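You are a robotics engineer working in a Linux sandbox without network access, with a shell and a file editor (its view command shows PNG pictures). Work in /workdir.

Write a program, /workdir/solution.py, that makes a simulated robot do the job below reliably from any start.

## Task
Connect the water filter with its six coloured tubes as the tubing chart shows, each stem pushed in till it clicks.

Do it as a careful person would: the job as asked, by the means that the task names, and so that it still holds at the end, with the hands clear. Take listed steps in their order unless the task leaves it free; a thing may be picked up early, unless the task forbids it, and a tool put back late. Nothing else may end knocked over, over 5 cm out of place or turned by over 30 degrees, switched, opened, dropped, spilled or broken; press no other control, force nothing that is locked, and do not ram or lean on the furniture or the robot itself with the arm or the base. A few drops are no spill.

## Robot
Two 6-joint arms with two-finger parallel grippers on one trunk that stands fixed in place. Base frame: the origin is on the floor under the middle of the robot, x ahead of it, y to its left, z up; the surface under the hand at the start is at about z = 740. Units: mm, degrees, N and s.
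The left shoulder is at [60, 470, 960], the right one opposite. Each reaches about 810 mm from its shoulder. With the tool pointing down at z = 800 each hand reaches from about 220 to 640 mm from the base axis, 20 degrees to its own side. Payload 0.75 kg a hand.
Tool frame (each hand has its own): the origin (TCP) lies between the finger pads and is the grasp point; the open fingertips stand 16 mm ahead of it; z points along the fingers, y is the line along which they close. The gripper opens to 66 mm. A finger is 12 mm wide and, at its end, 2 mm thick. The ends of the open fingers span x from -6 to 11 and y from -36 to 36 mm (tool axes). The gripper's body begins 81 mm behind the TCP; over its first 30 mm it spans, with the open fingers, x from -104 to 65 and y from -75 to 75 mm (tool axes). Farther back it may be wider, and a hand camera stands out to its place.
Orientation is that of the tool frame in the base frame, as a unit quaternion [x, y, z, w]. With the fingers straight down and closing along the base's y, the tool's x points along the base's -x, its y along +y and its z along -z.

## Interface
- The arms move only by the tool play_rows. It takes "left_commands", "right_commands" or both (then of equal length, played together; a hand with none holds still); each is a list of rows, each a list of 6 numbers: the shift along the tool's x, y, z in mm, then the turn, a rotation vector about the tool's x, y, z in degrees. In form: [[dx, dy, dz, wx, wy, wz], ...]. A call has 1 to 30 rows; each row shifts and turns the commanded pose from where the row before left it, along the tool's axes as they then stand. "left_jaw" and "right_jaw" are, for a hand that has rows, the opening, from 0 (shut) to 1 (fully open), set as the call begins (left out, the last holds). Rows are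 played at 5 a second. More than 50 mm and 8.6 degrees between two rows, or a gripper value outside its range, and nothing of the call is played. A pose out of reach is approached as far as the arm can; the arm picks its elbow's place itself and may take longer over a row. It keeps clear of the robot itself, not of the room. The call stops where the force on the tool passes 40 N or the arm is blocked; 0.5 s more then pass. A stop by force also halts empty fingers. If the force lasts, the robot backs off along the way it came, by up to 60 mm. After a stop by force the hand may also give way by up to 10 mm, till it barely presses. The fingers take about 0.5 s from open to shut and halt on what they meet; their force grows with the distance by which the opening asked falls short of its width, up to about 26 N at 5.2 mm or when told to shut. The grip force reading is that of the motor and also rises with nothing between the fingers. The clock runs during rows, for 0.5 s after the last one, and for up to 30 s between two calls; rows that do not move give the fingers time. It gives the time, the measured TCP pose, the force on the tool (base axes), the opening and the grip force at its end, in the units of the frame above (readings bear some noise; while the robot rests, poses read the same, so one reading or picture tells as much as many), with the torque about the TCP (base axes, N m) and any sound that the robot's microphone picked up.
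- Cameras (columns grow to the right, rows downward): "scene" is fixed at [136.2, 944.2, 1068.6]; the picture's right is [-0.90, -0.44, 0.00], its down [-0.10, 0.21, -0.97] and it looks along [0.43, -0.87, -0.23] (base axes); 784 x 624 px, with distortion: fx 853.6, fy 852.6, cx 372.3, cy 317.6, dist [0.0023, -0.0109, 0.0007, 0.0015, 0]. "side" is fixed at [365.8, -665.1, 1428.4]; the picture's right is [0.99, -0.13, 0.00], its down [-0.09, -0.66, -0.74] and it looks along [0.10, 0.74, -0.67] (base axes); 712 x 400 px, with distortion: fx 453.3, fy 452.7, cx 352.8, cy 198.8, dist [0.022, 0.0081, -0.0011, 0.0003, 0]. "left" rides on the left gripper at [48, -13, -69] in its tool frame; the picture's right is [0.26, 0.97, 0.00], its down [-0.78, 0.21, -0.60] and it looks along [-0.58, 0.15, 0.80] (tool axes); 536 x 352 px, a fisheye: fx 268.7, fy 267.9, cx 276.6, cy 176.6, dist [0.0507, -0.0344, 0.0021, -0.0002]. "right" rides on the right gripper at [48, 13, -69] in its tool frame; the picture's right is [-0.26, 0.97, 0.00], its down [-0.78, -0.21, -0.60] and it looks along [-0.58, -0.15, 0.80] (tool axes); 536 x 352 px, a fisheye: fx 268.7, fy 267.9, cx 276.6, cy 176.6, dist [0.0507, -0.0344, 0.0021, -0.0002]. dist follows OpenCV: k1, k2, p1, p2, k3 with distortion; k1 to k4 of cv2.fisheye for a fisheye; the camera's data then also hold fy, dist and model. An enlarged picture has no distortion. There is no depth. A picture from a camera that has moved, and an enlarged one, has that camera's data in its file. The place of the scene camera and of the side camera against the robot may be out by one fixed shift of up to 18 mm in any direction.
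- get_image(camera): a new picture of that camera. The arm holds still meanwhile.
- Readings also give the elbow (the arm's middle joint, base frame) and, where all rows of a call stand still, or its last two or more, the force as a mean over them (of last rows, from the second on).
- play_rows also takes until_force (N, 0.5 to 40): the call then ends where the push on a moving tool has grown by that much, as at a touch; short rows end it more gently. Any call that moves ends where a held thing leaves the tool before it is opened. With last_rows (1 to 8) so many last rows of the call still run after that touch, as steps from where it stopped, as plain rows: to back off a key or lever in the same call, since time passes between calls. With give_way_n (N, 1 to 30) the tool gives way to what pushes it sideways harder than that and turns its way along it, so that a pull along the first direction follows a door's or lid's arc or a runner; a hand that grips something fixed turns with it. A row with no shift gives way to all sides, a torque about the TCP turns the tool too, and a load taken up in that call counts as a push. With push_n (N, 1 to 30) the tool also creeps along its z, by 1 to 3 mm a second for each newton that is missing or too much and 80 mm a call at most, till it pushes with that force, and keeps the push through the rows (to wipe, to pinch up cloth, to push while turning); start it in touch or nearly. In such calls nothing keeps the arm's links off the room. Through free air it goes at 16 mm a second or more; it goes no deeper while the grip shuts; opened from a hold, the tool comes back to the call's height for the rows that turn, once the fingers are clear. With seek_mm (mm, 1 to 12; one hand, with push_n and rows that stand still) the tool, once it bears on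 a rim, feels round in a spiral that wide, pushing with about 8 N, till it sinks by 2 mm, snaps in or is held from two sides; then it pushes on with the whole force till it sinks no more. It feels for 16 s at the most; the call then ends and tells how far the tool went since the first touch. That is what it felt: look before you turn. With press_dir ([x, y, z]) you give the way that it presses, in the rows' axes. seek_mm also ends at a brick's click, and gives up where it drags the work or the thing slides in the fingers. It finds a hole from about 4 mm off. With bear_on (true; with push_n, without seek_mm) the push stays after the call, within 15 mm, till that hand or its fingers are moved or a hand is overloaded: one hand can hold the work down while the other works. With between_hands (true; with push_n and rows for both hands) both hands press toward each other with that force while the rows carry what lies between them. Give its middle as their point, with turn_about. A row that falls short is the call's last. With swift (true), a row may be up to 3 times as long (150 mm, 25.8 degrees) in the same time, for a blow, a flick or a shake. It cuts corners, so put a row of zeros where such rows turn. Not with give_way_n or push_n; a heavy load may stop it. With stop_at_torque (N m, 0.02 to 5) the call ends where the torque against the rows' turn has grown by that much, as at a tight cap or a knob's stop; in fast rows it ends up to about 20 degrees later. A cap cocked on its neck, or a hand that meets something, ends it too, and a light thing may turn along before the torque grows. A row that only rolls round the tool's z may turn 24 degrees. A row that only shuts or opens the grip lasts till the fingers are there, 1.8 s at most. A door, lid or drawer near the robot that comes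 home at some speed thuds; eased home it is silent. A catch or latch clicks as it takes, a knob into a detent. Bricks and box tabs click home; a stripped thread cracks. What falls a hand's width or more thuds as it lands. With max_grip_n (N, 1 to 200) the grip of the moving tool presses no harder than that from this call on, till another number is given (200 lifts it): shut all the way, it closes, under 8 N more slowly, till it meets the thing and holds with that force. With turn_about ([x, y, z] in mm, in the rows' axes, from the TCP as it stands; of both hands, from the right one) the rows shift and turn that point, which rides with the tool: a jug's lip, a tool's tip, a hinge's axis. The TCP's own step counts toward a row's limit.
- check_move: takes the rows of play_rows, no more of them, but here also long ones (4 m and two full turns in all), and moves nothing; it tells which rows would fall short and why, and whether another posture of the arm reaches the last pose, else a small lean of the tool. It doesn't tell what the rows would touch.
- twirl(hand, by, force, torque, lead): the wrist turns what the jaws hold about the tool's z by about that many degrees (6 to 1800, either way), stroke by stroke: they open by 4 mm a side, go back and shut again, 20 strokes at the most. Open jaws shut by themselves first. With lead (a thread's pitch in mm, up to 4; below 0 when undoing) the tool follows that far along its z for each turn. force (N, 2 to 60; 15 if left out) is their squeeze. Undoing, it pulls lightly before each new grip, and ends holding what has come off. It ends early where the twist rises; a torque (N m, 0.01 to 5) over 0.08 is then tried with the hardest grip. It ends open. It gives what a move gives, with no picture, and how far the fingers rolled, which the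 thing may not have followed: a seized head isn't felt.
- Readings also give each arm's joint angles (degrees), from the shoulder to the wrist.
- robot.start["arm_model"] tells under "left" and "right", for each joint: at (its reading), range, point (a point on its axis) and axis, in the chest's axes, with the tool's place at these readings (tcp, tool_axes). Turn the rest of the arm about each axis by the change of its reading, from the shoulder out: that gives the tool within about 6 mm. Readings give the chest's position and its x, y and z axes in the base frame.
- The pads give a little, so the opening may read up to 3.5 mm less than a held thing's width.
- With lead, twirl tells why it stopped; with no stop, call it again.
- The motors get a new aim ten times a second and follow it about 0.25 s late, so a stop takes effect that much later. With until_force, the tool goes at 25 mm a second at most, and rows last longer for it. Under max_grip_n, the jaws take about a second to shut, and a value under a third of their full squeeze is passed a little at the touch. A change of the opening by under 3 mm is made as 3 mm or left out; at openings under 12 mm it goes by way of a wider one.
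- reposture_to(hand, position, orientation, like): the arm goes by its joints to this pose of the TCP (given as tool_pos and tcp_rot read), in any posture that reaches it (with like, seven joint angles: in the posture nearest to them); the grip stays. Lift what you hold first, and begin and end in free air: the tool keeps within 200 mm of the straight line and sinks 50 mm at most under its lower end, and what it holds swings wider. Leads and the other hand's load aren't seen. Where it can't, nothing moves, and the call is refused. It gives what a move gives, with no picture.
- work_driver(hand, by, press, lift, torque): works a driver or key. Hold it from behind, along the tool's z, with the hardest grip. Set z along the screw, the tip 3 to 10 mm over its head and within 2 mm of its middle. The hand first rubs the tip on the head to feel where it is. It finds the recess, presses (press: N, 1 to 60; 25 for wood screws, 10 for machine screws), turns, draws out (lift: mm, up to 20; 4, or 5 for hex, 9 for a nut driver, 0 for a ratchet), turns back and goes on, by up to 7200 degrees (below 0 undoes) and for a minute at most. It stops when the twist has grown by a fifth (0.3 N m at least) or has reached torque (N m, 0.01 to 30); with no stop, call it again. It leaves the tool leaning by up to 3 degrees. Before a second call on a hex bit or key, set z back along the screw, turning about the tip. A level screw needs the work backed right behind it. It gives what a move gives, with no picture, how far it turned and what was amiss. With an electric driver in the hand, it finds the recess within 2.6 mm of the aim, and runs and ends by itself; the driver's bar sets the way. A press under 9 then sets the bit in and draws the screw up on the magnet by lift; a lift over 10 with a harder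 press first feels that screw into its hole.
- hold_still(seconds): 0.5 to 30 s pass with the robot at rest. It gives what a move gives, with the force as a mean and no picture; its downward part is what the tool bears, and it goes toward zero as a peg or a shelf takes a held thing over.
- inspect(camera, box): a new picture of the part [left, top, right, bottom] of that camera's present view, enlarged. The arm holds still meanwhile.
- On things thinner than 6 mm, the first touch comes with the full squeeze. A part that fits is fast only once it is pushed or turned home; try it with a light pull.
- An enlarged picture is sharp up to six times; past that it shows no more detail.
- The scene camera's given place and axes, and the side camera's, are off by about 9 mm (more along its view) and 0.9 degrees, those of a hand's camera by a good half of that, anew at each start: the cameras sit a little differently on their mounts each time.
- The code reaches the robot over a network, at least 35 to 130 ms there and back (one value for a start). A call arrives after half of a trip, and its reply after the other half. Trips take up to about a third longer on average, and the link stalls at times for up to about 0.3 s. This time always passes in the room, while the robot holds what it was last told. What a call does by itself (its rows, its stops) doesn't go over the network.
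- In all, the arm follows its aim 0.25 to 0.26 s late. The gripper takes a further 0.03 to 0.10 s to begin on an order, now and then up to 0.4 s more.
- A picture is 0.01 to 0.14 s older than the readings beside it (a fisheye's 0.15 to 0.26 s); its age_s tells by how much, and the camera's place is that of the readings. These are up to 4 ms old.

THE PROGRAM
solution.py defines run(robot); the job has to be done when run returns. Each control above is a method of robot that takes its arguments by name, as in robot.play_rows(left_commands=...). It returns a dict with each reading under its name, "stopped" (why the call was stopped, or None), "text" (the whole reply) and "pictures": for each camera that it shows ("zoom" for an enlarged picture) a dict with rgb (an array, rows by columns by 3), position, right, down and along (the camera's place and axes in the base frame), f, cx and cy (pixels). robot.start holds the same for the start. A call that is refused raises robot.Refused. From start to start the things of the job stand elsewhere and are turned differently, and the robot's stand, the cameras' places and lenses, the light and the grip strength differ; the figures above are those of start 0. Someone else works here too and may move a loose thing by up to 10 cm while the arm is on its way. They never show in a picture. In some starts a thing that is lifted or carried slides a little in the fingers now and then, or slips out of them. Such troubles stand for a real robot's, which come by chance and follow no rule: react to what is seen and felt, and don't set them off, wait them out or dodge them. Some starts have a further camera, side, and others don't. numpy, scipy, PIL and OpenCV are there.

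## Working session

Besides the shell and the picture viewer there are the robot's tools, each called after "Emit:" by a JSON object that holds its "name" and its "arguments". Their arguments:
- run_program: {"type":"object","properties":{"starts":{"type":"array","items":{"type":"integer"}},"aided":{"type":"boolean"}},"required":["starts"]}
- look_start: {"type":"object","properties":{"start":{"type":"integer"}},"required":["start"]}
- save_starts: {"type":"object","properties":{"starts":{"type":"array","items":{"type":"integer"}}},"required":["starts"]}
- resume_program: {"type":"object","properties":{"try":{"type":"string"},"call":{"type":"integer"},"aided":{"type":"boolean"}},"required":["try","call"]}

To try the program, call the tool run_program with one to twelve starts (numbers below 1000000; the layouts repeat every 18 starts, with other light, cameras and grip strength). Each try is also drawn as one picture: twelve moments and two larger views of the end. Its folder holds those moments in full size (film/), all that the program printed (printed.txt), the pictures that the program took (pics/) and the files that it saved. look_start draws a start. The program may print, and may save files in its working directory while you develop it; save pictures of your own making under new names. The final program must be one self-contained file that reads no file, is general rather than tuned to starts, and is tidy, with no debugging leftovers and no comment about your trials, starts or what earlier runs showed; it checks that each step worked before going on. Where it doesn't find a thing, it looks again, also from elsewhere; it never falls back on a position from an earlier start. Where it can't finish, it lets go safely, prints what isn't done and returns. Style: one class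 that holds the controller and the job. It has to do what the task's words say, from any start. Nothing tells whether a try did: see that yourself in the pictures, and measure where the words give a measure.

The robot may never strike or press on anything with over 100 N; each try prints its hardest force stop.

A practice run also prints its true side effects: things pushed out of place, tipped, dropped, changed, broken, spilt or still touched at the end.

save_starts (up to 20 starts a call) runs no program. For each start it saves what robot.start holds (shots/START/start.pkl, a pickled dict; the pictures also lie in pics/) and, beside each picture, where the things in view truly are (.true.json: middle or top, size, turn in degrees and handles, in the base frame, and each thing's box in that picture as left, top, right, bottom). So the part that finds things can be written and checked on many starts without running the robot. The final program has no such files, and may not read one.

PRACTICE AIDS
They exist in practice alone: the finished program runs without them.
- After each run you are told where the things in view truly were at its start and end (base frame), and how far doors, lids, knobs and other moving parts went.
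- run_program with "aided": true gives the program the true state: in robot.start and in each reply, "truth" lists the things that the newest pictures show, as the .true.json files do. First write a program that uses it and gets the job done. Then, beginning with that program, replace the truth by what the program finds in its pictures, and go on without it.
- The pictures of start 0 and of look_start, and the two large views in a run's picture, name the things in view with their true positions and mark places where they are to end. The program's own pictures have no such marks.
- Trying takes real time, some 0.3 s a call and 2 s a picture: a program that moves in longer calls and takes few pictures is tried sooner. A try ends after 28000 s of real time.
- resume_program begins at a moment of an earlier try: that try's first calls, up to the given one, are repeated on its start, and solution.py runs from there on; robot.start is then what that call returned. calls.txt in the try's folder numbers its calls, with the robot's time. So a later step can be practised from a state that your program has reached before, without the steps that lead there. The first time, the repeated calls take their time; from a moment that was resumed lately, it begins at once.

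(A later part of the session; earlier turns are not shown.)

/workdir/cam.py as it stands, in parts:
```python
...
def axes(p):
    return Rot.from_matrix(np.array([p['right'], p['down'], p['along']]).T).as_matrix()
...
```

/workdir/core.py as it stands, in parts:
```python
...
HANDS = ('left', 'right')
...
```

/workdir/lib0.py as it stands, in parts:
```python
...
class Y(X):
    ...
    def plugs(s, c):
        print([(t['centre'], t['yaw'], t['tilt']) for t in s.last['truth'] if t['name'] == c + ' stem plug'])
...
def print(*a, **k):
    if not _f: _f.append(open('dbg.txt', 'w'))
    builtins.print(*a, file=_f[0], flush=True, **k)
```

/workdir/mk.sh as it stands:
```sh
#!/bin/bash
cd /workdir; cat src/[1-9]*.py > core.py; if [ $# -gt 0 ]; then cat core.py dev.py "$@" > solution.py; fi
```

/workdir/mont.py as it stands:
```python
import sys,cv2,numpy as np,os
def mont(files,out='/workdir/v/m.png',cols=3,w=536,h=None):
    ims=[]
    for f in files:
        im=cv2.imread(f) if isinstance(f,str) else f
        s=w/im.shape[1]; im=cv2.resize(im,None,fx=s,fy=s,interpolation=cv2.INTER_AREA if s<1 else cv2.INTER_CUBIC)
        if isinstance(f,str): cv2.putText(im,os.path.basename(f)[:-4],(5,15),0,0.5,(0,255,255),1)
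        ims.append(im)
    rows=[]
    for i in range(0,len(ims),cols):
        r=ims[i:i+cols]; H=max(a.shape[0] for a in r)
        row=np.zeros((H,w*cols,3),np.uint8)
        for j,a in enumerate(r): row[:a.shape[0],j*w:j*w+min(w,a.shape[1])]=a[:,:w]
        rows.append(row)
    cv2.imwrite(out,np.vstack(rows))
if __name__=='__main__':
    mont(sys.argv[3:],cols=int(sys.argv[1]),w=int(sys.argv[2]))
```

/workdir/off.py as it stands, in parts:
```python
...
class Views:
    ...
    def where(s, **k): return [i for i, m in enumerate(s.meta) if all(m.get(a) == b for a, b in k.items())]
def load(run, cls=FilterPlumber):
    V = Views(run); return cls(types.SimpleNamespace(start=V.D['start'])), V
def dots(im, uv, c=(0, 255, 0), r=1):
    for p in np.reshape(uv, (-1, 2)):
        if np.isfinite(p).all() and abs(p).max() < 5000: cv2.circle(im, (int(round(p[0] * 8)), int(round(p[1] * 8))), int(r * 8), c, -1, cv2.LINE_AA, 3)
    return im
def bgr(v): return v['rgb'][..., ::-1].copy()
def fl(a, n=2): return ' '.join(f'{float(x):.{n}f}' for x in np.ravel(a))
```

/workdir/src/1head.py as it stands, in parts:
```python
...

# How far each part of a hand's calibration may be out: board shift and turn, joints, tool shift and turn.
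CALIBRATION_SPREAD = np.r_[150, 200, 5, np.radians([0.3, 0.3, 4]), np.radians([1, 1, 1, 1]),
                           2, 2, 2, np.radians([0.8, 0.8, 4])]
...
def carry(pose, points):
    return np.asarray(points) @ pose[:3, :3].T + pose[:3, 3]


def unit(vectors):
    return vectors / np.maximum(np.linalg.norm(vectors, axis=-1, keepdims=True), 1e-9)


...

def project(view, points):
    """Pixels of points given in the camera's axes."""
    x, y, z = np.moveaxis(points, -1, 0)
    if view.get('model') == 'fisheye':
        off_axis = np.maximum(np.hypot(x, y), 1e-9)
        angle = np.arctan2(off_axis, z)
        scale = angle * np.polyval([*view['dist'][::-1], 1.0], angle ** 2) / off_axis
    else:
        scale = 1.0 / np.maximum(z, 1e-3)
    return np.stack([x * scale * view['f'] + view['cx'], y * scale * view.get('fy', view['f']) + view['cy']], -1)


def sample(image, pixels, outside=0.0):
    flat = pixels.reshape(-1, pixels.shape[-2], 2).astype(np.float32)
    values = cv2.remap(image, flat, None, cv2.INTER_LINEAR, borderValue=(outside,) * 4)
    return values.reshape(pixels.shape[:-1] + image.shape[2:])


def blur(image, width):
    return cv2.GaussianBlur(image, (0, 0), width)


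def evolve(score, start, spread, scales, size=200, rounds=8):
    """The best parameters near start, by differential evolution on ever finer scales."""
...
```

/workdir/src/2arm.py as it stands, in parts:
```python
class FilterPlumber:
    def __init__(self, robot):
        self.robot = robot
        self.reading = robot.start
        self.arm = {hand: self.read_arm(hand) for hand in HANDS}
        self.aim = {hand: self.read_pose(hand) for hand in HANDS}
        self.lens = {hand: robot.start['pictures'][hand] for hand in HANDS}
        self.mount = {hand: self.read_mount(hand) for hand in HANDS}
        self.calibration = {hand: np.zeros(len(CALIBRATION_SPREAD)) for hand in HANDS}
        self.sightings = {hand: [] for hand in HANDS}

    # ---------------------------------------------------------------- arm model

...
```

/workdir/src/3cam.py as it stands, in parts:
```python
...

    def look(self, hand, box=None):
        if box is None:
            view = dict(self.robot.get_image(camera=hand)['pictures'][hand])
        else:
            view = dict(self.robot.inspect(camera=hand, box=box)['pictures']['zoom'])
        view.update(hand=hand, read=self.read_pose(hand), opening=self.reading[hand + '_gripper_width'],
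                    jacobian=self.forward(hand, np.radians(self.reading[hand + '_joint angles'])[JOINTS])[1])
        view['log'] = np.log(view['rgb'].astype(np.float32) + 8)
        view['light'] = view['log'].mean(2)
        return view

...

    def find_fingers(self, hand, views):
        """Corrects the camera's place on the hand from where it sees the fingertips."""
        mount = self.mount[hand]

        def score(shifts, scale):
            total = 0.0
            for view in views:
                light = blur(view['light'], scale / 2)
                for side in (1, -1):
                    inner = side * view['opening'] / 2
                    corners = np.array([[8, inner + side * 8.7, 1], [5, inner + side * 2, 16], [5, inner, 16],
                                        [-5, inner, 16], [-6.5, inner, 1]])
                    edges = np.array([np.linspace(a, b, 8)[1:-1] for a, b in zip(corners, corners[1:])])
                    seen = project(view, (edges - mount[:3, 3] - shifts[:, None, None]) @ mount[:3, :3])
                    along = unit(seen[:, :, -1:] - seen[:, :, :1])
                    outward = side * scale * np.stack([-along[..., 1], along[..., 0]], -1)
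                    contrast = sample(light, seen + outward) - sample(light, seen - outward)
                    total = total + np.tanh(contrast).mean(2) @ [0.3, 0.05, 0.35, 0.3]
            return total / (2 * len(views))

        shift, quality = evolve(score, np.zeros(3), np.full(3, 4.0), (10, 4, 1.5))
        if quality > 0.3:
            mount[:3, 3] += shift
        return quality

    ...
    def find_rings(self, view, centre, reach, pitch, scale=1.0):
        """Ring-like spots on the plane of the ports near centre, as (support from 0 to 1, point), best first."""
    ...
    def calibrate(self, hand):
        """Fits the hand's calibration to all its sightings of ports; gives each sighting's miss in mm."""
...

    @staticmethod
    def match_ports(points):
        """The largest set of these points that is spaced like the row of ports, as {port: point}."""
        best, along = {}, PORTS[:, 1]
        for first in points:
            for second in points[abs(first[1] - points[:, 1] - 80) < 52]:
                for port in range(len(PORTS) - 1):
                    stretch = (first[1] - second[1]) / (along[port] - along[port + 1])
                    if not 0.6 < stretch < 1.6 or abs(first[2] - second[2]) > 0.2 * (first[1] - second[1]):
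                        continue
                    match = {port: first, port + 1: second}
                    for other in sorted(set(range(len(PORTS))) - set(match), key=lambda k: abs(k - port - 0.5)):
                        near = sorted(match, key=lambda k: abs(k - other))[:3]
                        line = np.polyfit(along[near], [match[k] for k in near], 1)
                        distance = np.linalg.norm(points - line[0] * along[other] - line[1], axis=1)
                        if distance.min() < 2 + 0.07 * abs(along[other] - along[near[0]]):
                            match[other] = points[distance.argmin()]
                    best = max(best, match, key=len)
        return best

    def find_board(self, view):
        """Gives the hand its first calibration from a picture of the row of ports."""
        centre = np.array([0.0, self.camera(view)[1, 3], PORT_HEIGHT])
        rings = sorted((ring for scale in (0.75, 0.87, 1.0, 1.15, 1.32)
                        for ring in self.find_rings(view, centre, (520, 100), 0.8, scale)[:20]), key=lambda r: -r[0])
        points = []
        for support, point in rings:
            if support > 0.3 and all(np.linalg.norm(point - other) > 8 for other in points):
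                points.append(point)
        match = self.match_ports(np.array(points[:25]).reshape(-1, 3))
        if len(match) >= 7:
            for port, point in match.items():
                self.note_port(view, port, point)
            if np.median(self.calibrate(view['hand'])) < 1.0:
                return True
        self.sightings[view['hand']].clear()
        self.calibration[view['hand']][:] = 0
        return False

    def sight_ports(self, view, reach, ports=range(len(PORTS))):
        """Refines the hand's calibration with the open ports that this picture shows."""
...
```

View /workdir/v/m.png

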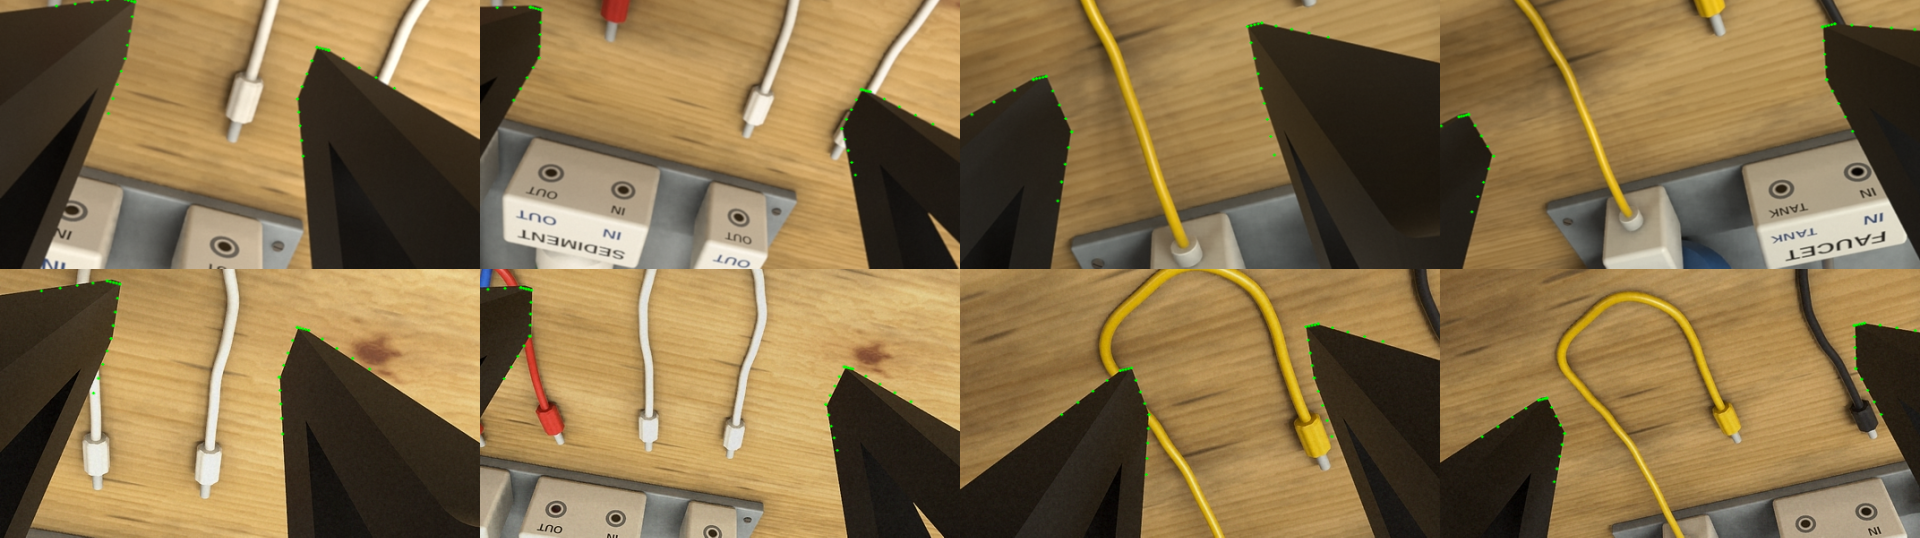

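```bash
cd /workdir && cat > t3.py <<'E'
from off import *
# colour statistics from the start pictures of all layouts
for k in range(18):
    s = pickle.load(open(f'shots/{k}/start.pkl', 'rb')); out = []
    for h in HANDS:
        l = np.log(s['pictures'][h]['rgb'][:120].astype(np.float32) + 8); a = l[..., 0] - l[..., 1]; b = l[..., 2] - l[..., 1]; L = l.mean(2)
        w = (a > .05) & (a < .5) & (b < -.2) & (b > -.9) & (L > 4)
        def med(m): return fl([np.median(L[m]) - np.median(L[w]), np.median(a[m]), np.median(b[m])], 1) if m.sum() > 15 else '-'
        out.append(f'{w.mean():.2f} wood {fl([np.median(L[w]), np.median(a[w]), np.median(b[w]), a[w].std(), b[w].std()])} pale {med((abs(a) < .15) & (abs(b) < .2) & (L > np.median(L[w]) + .1))}' + (f' R {med(a > .8)} B {med(b > .4)}' if h == 'left' else f' G {med((a < -.4) & (b < 0))} Y {med(b < -1.2)}'))
    print(k, ' || '.join(out))
E
python3 t3.py
```

```text
0 0.85 wood 4.88 0.22 -0.40 0.03 0.06 pale 0.3 0.1 -0.1 R -0.4 0.9 -0.2 B -0.3 -0.2 0.5 || 0.89 wood 4.94 0.22 -0.40 0.02 0.05 pale 0.2 0.1 -0.1 G -0.4 -0.5 -0.5 Y -0.4 0.3 -1.4
1 0.83 wood 5.09 0.21 -0.41 0.04 0.07 pale 0.2 0.1 -0.2 R -0.5 0.9 -0.3 B -0.3 -0.2 0.5 || 0.77 wood 4.92 0.27 -0.45 0.03 0.06 pale 0.3 0.1 -0.1 G -0.5 -0.4 -0.6 Y -0.2 0.3 -1.3
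2 0.86 wood 5.20 0.18 -0.43 0.04 0.06 pale 0.3 0.0 -0.1 R -0.5 0.9 -0.3 B -0.3 -0.3 0.5 || 0.88 wood 5.08 0.23 -0.49 0.04 0.09 pale 0.4 0.0 -0.1 G -0.3 -0.6 -0.6 Y -0.2 0.2 -1.3
3 0.84 wood 4.96 0.18 -0.38 0.03 0.05 pale 0.3 0.1 -0.1 R -0.4 0.9 -0.2 B -0.3 -0.3 0.6 || 0.86 wood 4.88 0.20 -0.40 0.03 0.06 pale 0.3 0.1 -0.1 G -0.4 -0.6 -0.5 Y -
4 0.86 wood 4.96 0.23 -0.43 0.03 0.07 pale 0.4 0.1 -0.1 R -0.5 0.9 -0.3 B -0.3 -0.2 0.5 || 0.74 wood 5.08 0.21 -0.42 0.03 0.06 pale 0.4 0.0 -0.1 G -0.6 -0.5 -0.6 Y -0.3 0.2 -1.3
5 0.85 wood 4.88 0.20 -0.41 0.03 0.05 pale 0.2 0.0 -0.0 R -0.5 0.9 -0.2 B -0.3 -0.3 0.6 || 0.89 wood 4.91 0.19 -0.39 0.03 0.06 pale 0.1 0.1 -0.2 G -0.4 -0.5 -0.5 Y -0.4 0.2 -1.2
6 0.88 wood 5.05 0.28 -0.45 0.04 0.07 pale 0.4 0.1 -0.1 R -0.4 1.0 -0.3 B -0.3 -0.1 0.5 || 0.89 wood 4.81 0.27 -0.47 0.03 0.07 pale 0.3 0.1 -0.1 G -0.5 -0.5 -0.6 Y -0.4 0.3 -1.3
7 0.84 wood 5.00 0.31 -0.45 0.04 0.08 pale 0.5 0.1 -0.1 R -0.5 0.9 -0.4 B -0.3 -0.1 0.4 || 0.86 wood 4.83 0.27 -0.44 0.03 0.06 pale 0.3 0.1 -0.0 G -0.5 -0.5 -0.6 Y -0.3 0.3 -1.3
8 0.85 wood 5.02 0.16 -0.39 0.03 0.06 pale 0.3 0.0 -0.1 R -0.5 0.9 -0.3 B -0.3 -0.3 0.5 || 0.78 wood 5.07 0.23 -0.43 0.03 0.06 pale 0.4 0.1 -0.1 G -0.4 -0.5 -0.6 Y -
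9 0.85 wood 5.06 0.24 -0.44 0.04 0.07 pale 0.4 0.1 -0.1 R -0.5 0.9 -0.3 B -0.3 -0.2 0.5 || 0.82 wood 5.01 0.20 -0.42 0.03 0.06 pale 0.3 0.1 -0.1 G -0.4 -0.5 -0.6 Y -0.3 0.2 -1.2
10 0.62 wood 5.04 0.16 -0.35 0.02 0.05 pale 0.3 -0.0 -0.0 R - B -0.3 -0.4 0.6 || 0.76 wood 5.17 0.21 -0.39 0.03 0.06 pale 0.2 0.1 -0.1 G -0.4 -0.6 -0.5 Y -
11 0.78 wood 5.27 0.11 -0.36 0.04 0.06 pale 0.3 0.0 -0.0 R -0.6 0.9 -0.2 B -0.3 -0.3 0.5 || 0.89 wood 5.14 0.18 -0.41 0.03 0.06 pale 0.2 0.1 -0.2 G -0.4 -0.5 -0.5 Y -
12 0.87 wood 5.11 0.23 -0.42 0.04 0.09 pale 0.3 0.1 -0.1 R -0.4 0.9 -0.3 B -0.3 -0.1 0.5 || 0.85 wood 4.90 0.21 -0.40 0.03 0.06 pale 0.2 0.1 -0.0 G -0.4 -0.5 -0.5 Y -0.2 0.2 -1.3
13 0.86 wood 5.13 0.22 -0.44 0.04 0.07 pale 0.4 0.0 -0.1 R -0.5 0.9 -0.3 B -0.3 -0.3 0.5 || 0.81 wood 5.06 0.19 -0.43 0.03 0.07 pale 0.2 0.1 -0.1 G -0.5 -0.5 -0.6 Y -
14 0.87 wood 5.01 0.25 -0.52 0.04 0.07 pale 0.4 0.1 -0.1 R -0.5 0.9 -0.3 B -0.3 -0.2 0.4 || 0.89 wood 4.93 0.24 -0.51 0.03 0.07 pale 0.3 0.1 -0.1 G -0.5 -0.4 -0.7 Y -0.1 0.2 -1.3
15 0.88 wood 5.08 0.17 -0.39 0.04 0.06 pale 0.2 0.1 -0.1 R -0.6 0.9 -0.3 B -0.4 -0.3 0.5 || 0.90 wood 4.97 0.24 -0.46 0.03 0.07 pale 0.2 0.1 -0.1 G -0.4 -0.6 -0.6 Y -0.4 0.3 -1.2
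16 0.85 wood 5.00 0.20 -0.41 0.04 0.08 pale 0.3 0.1 -0.1 R -0.4 0.8 -0.3 B -0.3 -0.2 0.5 || 0.77 wood 5.02 0.22 -0.43 0.03 0.07 pale 0.4 0.1 -0.1 G -0.4 -0.4 -0.6 Y -
17 0.90 wood 5.12 0.24 -0.43 0.06 0.09 pale 0.3 0.1 -0.1 R -0.6 0.9 -0.3 B -0.3 -0.2 0.5 || 0.89 wood 5.04 0.26 -0.48 0.05 0.07 pale 0.3 0.1 -0.1 G -0.4 -0.5 -0.6 Y -0.4 0.3 -1.3
```

```bash
cd /workdir && python3 - <<'E'
import re
s=open('src/1head.py').read()
i=s.index('def project('); j=s.index('def sample(')
s=s[:i]+'''def ramp(values, low, high):
    return np.clip((values - low) / (high - low), 0, 1)


def heading(yaw, pitch):
    return np.stack([np.cos(yaw) * np.cos(pitch), np.sin(yaw) * np.cos(pitch), np.sin(pitch)], -1)


def project(view, points):
    """Pixels of points given in the camera's axes."""
    return points[..., :2] / np.maximum(points[..., 2:], 1.0) * view['f'] + [view['cx'] - 0.5, view['cy'] - 0.5]


'''+s[j:]
s=s.replace('''# How far each part''','''# A plug is given by the middle of its body and its yaw and pitch; lengths run from there toward the stem's tip.
BODY_RADIUS, BODY_END, STEM_RADIUS, STEM_END = 7.4, 12.0, 3.17, 28.0

# How far each part''').replace("np.radians([1, 1, 1, 1])","np.radians([1, 1, 2, 2])")
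open('src/1head.py','w').write(s)
s=open('src/3cam.py').read()
i=s.index('    def look('); j=s.index("        view.update(hand=hand")
s=s[:i]+'''    def look(self, hand, point, size):
        """An enlarged picture, size pixels of the camera's view wide, around a point given in the tool's axes."""
        lens, ray = self.lens[hand], unit(carry(np.linalg.inv(self.mount[hand]), point))
        middle = np.array([lens['cx'], lens['cy']]) + lens['f'] * np.arccos(ray[2]) * unit(ray[:2])
        corner = np.clip(middle - size / 2, 0, np.array(lens['rgb'].shape[1::-1]) - size).astype(int).tolist()
        view = dict(self.robot.inspect(camera=hand, box=corner + [edge + size for edge in corner])['pictures']['zoom'])
'''+s[j:]
s=s.replace('''                    inner = side * view['opening'] / 2
                    corners = np.array([[8, inner + side * 8.7, 1], [5, inner + side * 2, 16], [5, inner, 16],
                                        [-5, inner, 16], [-6.5, inner, 1]])
''','''                    corners = self.finger_outline(side, view['opening'], 15)
''').replace("np.full(3, 4.0), (10, 4, 1.5))","np.full(3, 5.0), (12, 5, 1.5))")
s=s.replace('''    def find_fingers(''','''    @staticmethod
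    def finger_outline(side, opening, length):
        """Corners of a finger's outline as the hand's camera sees it, back to this length from its tip."""
        corners = np.array([[5 + 0.2 * length, 2 + 0.45 * length, 16 - length], [5, 2, 16], [5, 0, 16],
                            [-5, 0, 16], [-5 - 0.35 * length, 0.1 * length, 16 - length]])
        return (corners + [0, opening / 2, 0]) * [1, side, 1]

    def beside_fingers(self, view):
        """1 where the picture shows the room and 0 where it shows the hand's own fingers."""
        mask = np.ones(view['light'].shape, np.float32)
        for side in (1, -1):
            root = np.array([[-40, 10, -60], [-20, 60, -60], [20, 60, -20]]) + [0, view['opening'] / 2, 0]
            outline = np.vstack([self.finger_outline(side, view['opening'], 40), root * [1, side, 1]])
            corners = project(view, carry(np.linalg.inv(self.mount[view['hand']]), outline))
            cv2.fillPoly(mask, [np.clip(corners, -9000, 9000).astype(np.int32)], 0)
        return cv2.erode(mask, np.ones((9, 9)))

    def find_fingers(''')
s=s.replace('''    def find_board(self, view):
        """Gives the hand its first calibration from a picture of the row of ports."""
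        centre''','''    def find_board(self, views):
        """Gives the hand its first calibration from pictures of the row of ports, all taken from one place."""
        view = views[0]
        centre''').replace('''        rings = sorted((ring for scale in (0.75, 0.87, 1.0, 1.15, 1.32)
                        for ring in self.find_rings(view, centre, (520, 100), 0.8, scale)[:20]), key=lambda r: -r[0])''','''        rings = sorted((ring for part in views for scale in (0.75, 0.87, 1.0, 1.15, 1.32)
                        for ring in self.find_rings(part, centre, (520, 100), 0.7, scale)[:12]), key=lambda r: -r[0])''').replace("support > 0.3 and","support > 0.4 and")
open('src/3cam.py','w').write(s)
s=open('src/2arm.py').read()
s=s.replace('''        self.sightings = {hand: [] for hand in HANDS}
''','''        self.sightings = {hand: [] for hand in HANDS}
        self.wood = {}
''')
open('src/2arm.py','w').write(s)
E
cat > src/4plug.py <<'E'
    # ---------------------------------------------------------------- plugs

    def learn_wood(self, view):
        """Takes the table's colour as the measure for this camera's brightness and colour cast."""
        x, y = np.meshgrid(np.arange(-250, -30, 3), np.arange(-700, 100, 3))
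        pixels = self.pixels(view, np.stack([x, y, 0 * x], -1))
        seen = sample(self.beside_fingers(view), pixels) > 0.99
        self.wood[view['hand']] = np.median(sample(view['log'], pixels)[seen], axis=0)

    def colours(self, view):
        """For each pixel, how much it looks like each tube, and like the bare table."""
        if 'colours' not in view:
            red, green, blue = np.moveaxis(blur(view['log'], 0.8) - self.wood[view['hand']], -1, 0)
            light, warm, cool = (red + green + blue) / 3, red - green + 0.22, blue - green - 0.42
            plain = ramp(warm, -0.3, -0.15) * ramp(warm, 0.45, 0.25) * ramp(cool, 0.4, 0.25)
            view['colours'] = dict(
                red=ramp(warm, 0.45, 0.7) * ramp(cool, -0.8, -0.6),
                green=ramp(warm, -0.03, -0.25) * ramp(cool, -0.05, -0.25),
                blue=ramp(cool, 0.15, 0.35),
                yellow=ramp(cool, -0.72, -0.98) * ramp(warm, -0.1, 0.05) * ramp(warm, 0.7, 0.55),
                black=ramp(light, -0.6, -1.0) * plain * ramp(cool, -0.5, -0.3),
                white=ramp(cool, -0.34, -0.2) * ramp(light, -0.7, -0.45) * plain,
                table=ramp(cool, -0.2, -0.3) * ramp(cool, -0.95, -0.75) * ramp(warm, 0.0, 0.1)
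                * ramp(warm, 0.65, 0.5) * ramp(light, -1.3, -0.9))
        return view['colours']

    def spot_plugs(self, view, colour):
        """Rough poses of the things on the table that are shaped and coloured like a plug."""
        x, y = np.meshgrid(np.arange(-330.0, 15), self.camera(view)[1, 3] + np.arange(-300, 300))
        pixels = self.pixels(view, np.stack([x, y, 0 * x + BODY_RADIUS], -1))
        seen = sample(self.beside_fingers(view), pixels)
        body = sample(self.colours(view)[colour], pixels) * seen * (x < -5)
        pale = sample(self.colours(view)['white'], pixels) * seen
        if colour == 'white':
            body = pale = pale * (x < -14)
        across, along = np.mgrid[-38:39, -38:39]
        best, best_yaw = np.zeros(x.shape, np.float32), np.zeros(x.shape)
        for yaw in np.radians(np.arange(-180, 180, 10)):
            ahead, aside = along * np.cos(yaw) + across * np.sin(yaw), abs(across * np.cos(yaw) - along * np.sin(yaw))

            def zone(first, last, inner, outer):
                inside = (ahead >= first) & (ahead <= last) & (aside >= inner) & (aside <= outer)
                return inside / inside.sum()

            shape = zone(-10, 10, 3, 6.5) - 0.6 * zone(-10, 10, 9.5, 12) + 0.2 * zone(-36, -17, 0, 3)
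            shape = shape - 0.3 * zone(-26, -18, 5, 8) - 0.3 * zone(19, 28, 5, 8) - 0.3 * zone(33, 37, 0, 3)
            match = cv2.filter2D(body, -1, shape) + 0.3 * cv2.filter2D(pale, -1, zone(19, 27, 0, 2.5))
            if colour != 'white':
                match -= 0.3 * cv2.filter2D(body, -1, zone(19, 27, 0, 2.5))
            best_yaw[match > best] = yaw
            best = np.maximum(best, match)
        peaks = np.argwhere((best == cv2.dilate(best, np.ones((15, 15)))) & (best > 0.6))
        peaks = sorted(map(tuple, peaks), key=lambda peak: -best[peak])[:4]
        return [np.array([x[peak], y[peak], BODY_RADIUS, best_yaw[peak], 0.0]) for peak in peaks]

    @staticmethod
    def plug_outline(plugs, eye, grown):
        """Points on the outlines of plugs seen from eye, grown by some mm: body sides and ends, stem sides and tip."""
        middle, axis = plugs[:, None, :3], heading(plugs[:, 3], plugs[:, 4])[:, None]
        sight = unit(middle + BODY_END * axis - eye)
        aside = unit(np.cross(axis, sight))
        slant = (axis * sight).sum(-1, keepdims=True)
        steep = np.sqrt(np.maximum(1 - slant ** 2, 0.05))
        upward = np.sign(slant) * np.cross(axis, aside)

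        def sides(first, last, radius):
            steps = first + (last - first) * np.linspace(0, 1, 8)[:, None]
            return np.concatenate([middle + steps * axis + side * (radius + grown) * aside for side in (1, -1)], 1)

        def end(at, radius, degrees):
            angles = np.radians(degrees)[:, None]
            rim = np.sin(angles) * (radius + grown) * aside + np.sign(at) * np.cos(angles) * radius * upward
            return middle + (at + np.sign(at) * grown * np.cos(angles) / steep) * axis + rim

        hidden = np.clip(BODY_END + 7 * np.maximum(slant, 0) / steep + 1, 0, STEM_END - 2)
        return (sides(-BODY_END + 2, BODY_END - 2, BODY_RADIUS),
                end(-BODY_END + 1, BODY_RADIUS - 0.2, [-75, -65, -55, -45, 45, 55, 65, 75]),
                end(BODY_END - 0.6, BODY_RADIUS - 0.2, np.linspace(-70, 70, 12)),
                sides(hidden, STEM_END - 1, STEM_RADIUS),
                end(STEM_END - 0.4, STEM_RADIUS - 0.05, np.linspace(-70, 70, 10)))

    def fit_plug(self, views, cameras, colour, start, spread, held=False):
        """The plug's pose that best explains the pictures, and how well it does so, from 0 to 1."""
        def score(plugs, scale):
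            total = 0.0
            for view, camera in zip(views, cameras):
                eye, colours = camera[:3, 3], self.colours(view)
                zoom = view['f'] / np.linalg.norm(start[:3] - eye)
                scale = max(scale, 1.3 / zoom)
                if ('layers', colour, scale) not in view:
                    seen = 1.0 if held else self.beside_fingers(view)
                    layers = np.dstack([colours[colour] * seen, colours['white'] * seen]), view['log']
                    view['layers', colour, scale] = [blur(layer, 0.5 * scale * zoom) for layer in layers]
                kinds, log = view['layers', colour, scale]
                parts = [self.plug_outline(plugs, eye, grown) for grown in (-scale, scale)]
                inner, outer = (project(view, (np.concatenate(part, 1) - eye) @ camera[:3, :3]) for part in parts)
                within, without = sample(kinds, inner), sample(kinds, outer)
                step = sample(log, inner) - sample(log, outer)
                step = abs(step.mean(-1)) + 2 * abs(step[..., 2] - step[..., 0])
                edge = step / (step + 0.25)
                body = within[..., 0] * (edge + 1 - without[..., 0]) / 2
                stem = within[..., 1] * edge * (1 if colour == 'white' else 1 - without[..., 0])
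                bounds = np.cumsum([0] + [part.shape[1] for part in parts[0]])
                for k, weight in enumerate((0.25, 0.15, 0.2, 0.2, 0.2)):
                    total = total + weight * (body if k < 3 else stem)[:, bounds[k]:bounds[k + 1]].mean(1)
            return total / len(views) - 0.004 * (((plugs - start) / spread) ** 2).sum(1)

        return evolve(score, start, spread, (1.6, 0.7, 0.2), size=100)

E
./mk.sh
cat > t4.py <<'E'
from off import *
import sys
def outline(j, im, v, cam, p, c=(255, 0, 255)):
    dots(im, project(v, carry(np.linalg.inv(cam), np.concatenate(j.plug_outline(p[None], cam[:3, 3], 0), 1))), c, .7)
ims = []
for run in sys.argv[1:]:
    j, V = load(run)
    for h in HANDS:
        j.find_fingers(h, [V[i] for i in V.where(hand=h, tag='finger')])
        z = [i for i in V.where(hand=h) if 'model' not in V.meta[i]]
        b = V.where(hand=h, tag='board'); print(j.find_board([V[b[3]]]))
        if not j.sightings[h]:
            j.calibration[h][:3] = j.calibration['left'][:3] if h == 'right' else [-50, 0, 0]
        for i in [b[3], b[1]] + z[-3:]: j.sight_ports(V[i], 15)
        print(fl(j.calibrate(h)))
        j.learn_wood(V[z[-2]])
        for i in z[-3:]:
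            v = V[i]; im = bgr(v); im[j.beside_fingers(v) == 0] += 40; t = time.time()
            for c in ('red', 'white', 'green', 'blue', 'black', 'yellow'):
                for p in j.spot_plugs(v, c):
                    q, s = j.fit_plug([v], [j.camera(v)], c, p, np.array([3, 3, .5, .2, .03]))
                    print(i, c, fl(p[:2], 0), fl(np.degrees(p[3]), 0), '->', fl(q[:3], 1), fl(np.degrees(q[3:]), 0), fl(s)); outline(j, im, v, j.camera(v), q)
            print(round(time.time() - t, 1)); ims.append(im)
mont(ims, cols=4, w=480)
E
python3 t4.py runs/012_start100 runs/012_start101
```

```text
False
0.10 0.15 0.06 0.05 0.19 0.24 0.13 0.08 0.15 0.15 0.34 0.13
7 red -120 -183 0 -> -119.2 -182.9 7.5 1 -1 0.81
7 red -158 -179 170 -> -159.4 -179.2 7.4 182 0 0.21
7 red -165 -188 -170 -> -162.3 -188.3 7.4 -177 0 0.20
7 green -122 -391 10 -> -122.7 -391.7 7.4 15 -1 0.84
7 green -139 -326 20 -> -139.8 -326.2 7.4 16 -2 0.84
7 blue -56 -305 0 -> -56.3 -305.0 7.3 -1 -2 0.84
7 blue -60 -372 0 -> -59.6 -373.0 7.3 -0 -2 0.85
7 blue -77 -376 -160 -> -82.5 -379.0 7.4 -161 -0 0.40
7 blue -122 -377 -20 -> -123.1 -378.4 7.4 -16 -0 0.38
4.4
9 red -119 -115 0 -> -117.9 -115.0 7.5 -0 -1 0.82
9 red -119 -183 0 -> -118.9 -182.8 7.4 -1 -1 0.84
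9 red -157 -178 170 -> -155.2 -177.8 7.4 179 -0 0.24
9 red -176 -110 170 -> -174.3 -110.0 7.4 177 1 0.23
9 white -74 -11 0 -> -73.1 -10.1 7.5 2 -1 0.73
9 white -73 58 0 -> -73.6 57.4 7.2 7 -3 0.65
9 white -162 -16 -180 -> -160.9 -14.4 7.4 -171 -0 0.44
9 white -179 -23 -170 -> -177.5 -23.0 7.4 -180 0 0.21
9 blue -55 -303 0 -> -56.1 -304.3 7.4 -2 -2 0.65
4.3
11 red -116 -115 0 -> -117.2 -115.0 7.4 -2 -1 0.86
11 white -73 -11 0 -> -72.4 -11.2 7.6 1 -2 0.74
11 white -75 57 0 -> -74.2 57.0 7.5 2 -1 0.73
11 white -129 -15 -170 -> -133.3 -16.7 7.4 -179 0 0.46
11 white -172 62 170 -> -170.7 61.6 7.4 179 1 0.25
11 yellow -16 262 30 -> -13.8 262.9 7.4 31 -1 0.36
4.1
False
0.10 0.18 0.27 0.03 0.12 0.07 0.04 0.16 0.06 0.17
19 green -124 -391 10 -> -123.0 -391.4 7.5 15 -1 0.84
19 green -137 -325 20 -> -139.8 -326.0 7.2 16 -1 0.63
19 blue -56 -305 0 -> -56.5 -305.2 7.4 -0 -1 0.87
19 blue -60 -373 0 -> -59.8 -373.1 7.4 0 -2 0.86
19 blue -77 -376 -160 -> -82.4 -378.9 7.3 -161 0 0.40
19 blue -122 -378 -10 -> -123.6 -378.9 7.4 -14 -0 0.38
19 black -76 -509 20 -> -74.9 -509.8 7.4 20 -1 0.71
19 black -52 -573 20 -> -51.8 -574.1 7.4 19 -1 0.69
4.2
21 black -53 -575 20 -> -52.5 -574.8 7.3 22 -1 0.67
21 black -77 -512 20 -> -74.7 -510.4 7.3 21 -2 0.64
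21 yellow -131 -658 10 -> -130.5 -657.2 7.5 5 -1 0.83
21 yellow -15 -774 -20 -> -10.2 -773.9 7.6 -12 1 0.27
21 yellow -12 -765 10 -> -7.9 -765.6 7.5 -2 1 0.34
21 yellow -103 -749 160 -> -99.4 -748.9 7.4 169 0 0.18
4.1
23 yellow -128 -660 10 -> -130.4 -659.8 7.4 9 -0 0.62
23 yellow -15 -743 10 -> -7.7 -742.6 7.5 -0 1 0.31
23 yellow -14 -752 -10 -> -7.2 -750.0 7.5 -1 1 0.32
23 yellow -99 -746 170 -> -98.0 -746.5 7.4 184 -0 0.19
4.0
True
0.27 0.26 0.21 0.18 0.10 0.10 0.21 0.20 0.08 0.19 0.27 0.26 0.19 0.10 0.55 0.38 0.38 0.52 0.31 0.34 0.23 0.10 0.10 0.25 0.19 0.21 0.35 0.54 0.34 0.36
7 red -46 -214 20 -> -47.0 -213.9 7.5 19 -2 0.79
7 red -158 -254 -30 -> -155.8 -256.8 7.5 -21 -0 0.38
7 red -134 -251 -150 -> -131.8 -249.3 7.4 -157 0 0.17
7 red -89 -154 20 -> -92.2 -153.5 7.4 18 0 0.27
7 white -80 -72 10 -> -79.3 -71.0 7.4 10 -3 0.71
7 green -126 -384 -20 -> -125.7 -383.8 7.4 -19 -2 0.83
7 green -104 -320 -20 -> -103.2 -319.5 7.4 -18 -3 0.80
7 green -243 -338 140 -> -241.4 -339.3 7.4 145 -0 0.22
7 green -166 -365 150 -> -166.0 -365.3 7.4 161 0 0.18
7 blue -144 -195 -10 -> -142.2 -194.3 7.3 -10 -2 0.81
7 blue -155 -262 -10 -> -155.5 -261.3 7.3 -11 -2 0.82
7 blue -261 -248 -180 -> -265.6 -247.8 7.4 -178 -0 0.23
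7 blue -248 -240 160 -> -244.1 -241.3 7.4 182 0 0.19
7 black -144 -199 0 -> -142.7 -196.9 7.4 -4 -2 0.45
4.8
9 red -68 -149 20 -> -67.6 -148.8 7.4 18 -2 0.80
9 red -47 -213 20 -> -46.7 -213.0 7.4 16 -2 0.79
9 red -156 -257 -20 -> -156.0 -259.4 7.4 -15 -0 0.44
9 red -123 -247 -140 -> -118.9 -246.7 7.5 -134 0 0.32
9 white -80 -72 10 -> -79.8 -72.2 7.4 8 -2 0.75
9 white -92 -6 10 -> -88.9 -4.6 7.4 8 -3 0.61
9 white -206 -86 170 -> -202.5 -86.3 7.4 173 0 0.35
9 white -206 -24 -160 -> -201.2 -23.1 7.4 -165 0 0.35
9 green -209 -282 170 -> -215.1 -281.7 7.5 176 -0 0.22
9 green -217 -273 160 -> -215.8 -272.6 7.4 175 0 0.23
9 green -195 -277 150 -> -192.2 -277.7 7.4 156 -0 0.17
9 green -183 -282 -10 -> -184.5 -281.0 7.3 -22 -0 0.17
9 blue -144 -194 -10 -> -141.8 -194.5 7.3 -11 -2 0.85
9 blue -153 -263 -10 -> -155.3 -261.2 7.3 -12 -2 0.71
9 blue -223 -242 160 -> -223.0 -241.9 7.5 166 -1 0.25
9 blue -243 -176 -180 -> -241.8 -175.9 7.4 -187 -0 0.21
4.9
11 white -88 -5 10 -> -88.3 -5.6 7.4 7 -2 0.76
11 white -77 -71 10 -> -78.7 -72.7 7.3 6 -3 0.58
11 white -204 -85 170 -> -201.0 -84.7 7.5 174 0 0.36
11 white -206 -23 -160 -> -198.7 -21.1 7.5 -165 0 0.34
11 yellow -69 264 -110 -> -69.1 266.1 7.5 -103 0 0.24
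4.3
False
0.13 0.18 0.16 0.17 0.12 0.31 0.23 0.02 0.09 0.14 0.12 0.08 0.06 0.03
19 green -127 -382 -20 -> -125.8 -382.5 7.4 -19 -2 0.82
19 green -104 -318 -20 -> -102.9 -318.5 7.4 -18 -2 0.82
19 green -224 -357 170 -> -225.7 -357.0 7.5 162 0 0.19
19 green -232 -344 150 -> -237.5 -340.6 7.4 148 1 0.22
19 blue -154 -260 -10 -> -154.9 -259.9 7.3 -10 -2 0.60
19 blue -154 -268 10 -> -156.3 -268.7 7.4 7 -0 0.50
19 black -92 -512 10 -> -91.3 -513.0 7.3 13 -3 0.68
19 black -75 -577 10 -> -74.3 -577.8 7.3 11 -2 0.49
19 black -155 -265 0 -> -155.2 -262.8 7.4 -4 -2 0.47
19 black -212 -608 -180 -> -210.3 -601.9 7.3 -187 0 0.19
19 yellow -109 -679 0 -> -108.0 -680.1 7.6 4 -0 0.83
4.6
21 black -75 -579 10 -> -73.7 -579.0 7.3 16 -2 0.69
21 black -93 -514 20 -> -91.0 -513.1 7.4 17 -3 0.64
21 yellow -108 -680 10 -> -107.6 -680.1 7.4 7 -1 0.80
21 yellow -196 -771 -180 -> -193.7 -767.4 7.4 -191 0 0.22
21 yellow -179 -776 -160 -> -178.2 -776.2 7.4 -169 -0 0.19
21 yellow -227 -735 120 -> -219.5 -732.0 7.4 110 -0 0.21
4.2
23 white -113 -1035 150 -> -111.7 -1035.2 7.4 153 2 0.48
23 white -52 -1033 -60 -> -50.5 -1035.3 7.5 -70 0 0.25
23 white -47 -1053 90 -> -45.8 -1050.5 7.4 109 -1 0.28
23 white -69 -1029 -10 -> -73.7 -1030.5 7.3 9 -1 0.30
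23 yellow -107 -678 10 -> -107.9 -678.3 7.5 8 -0 0.80
23 yellow -12 -739 20 -> -7.1 -739.2 7.6 12 0 0.31
23 yellow -13 -749 0 -> -12.1 -751.2 7.4 2 -0 0.28
23 yellow -176 -776 -160 -> -174.7 -775.1 7.5 -169 -0 0.19
4.3
```

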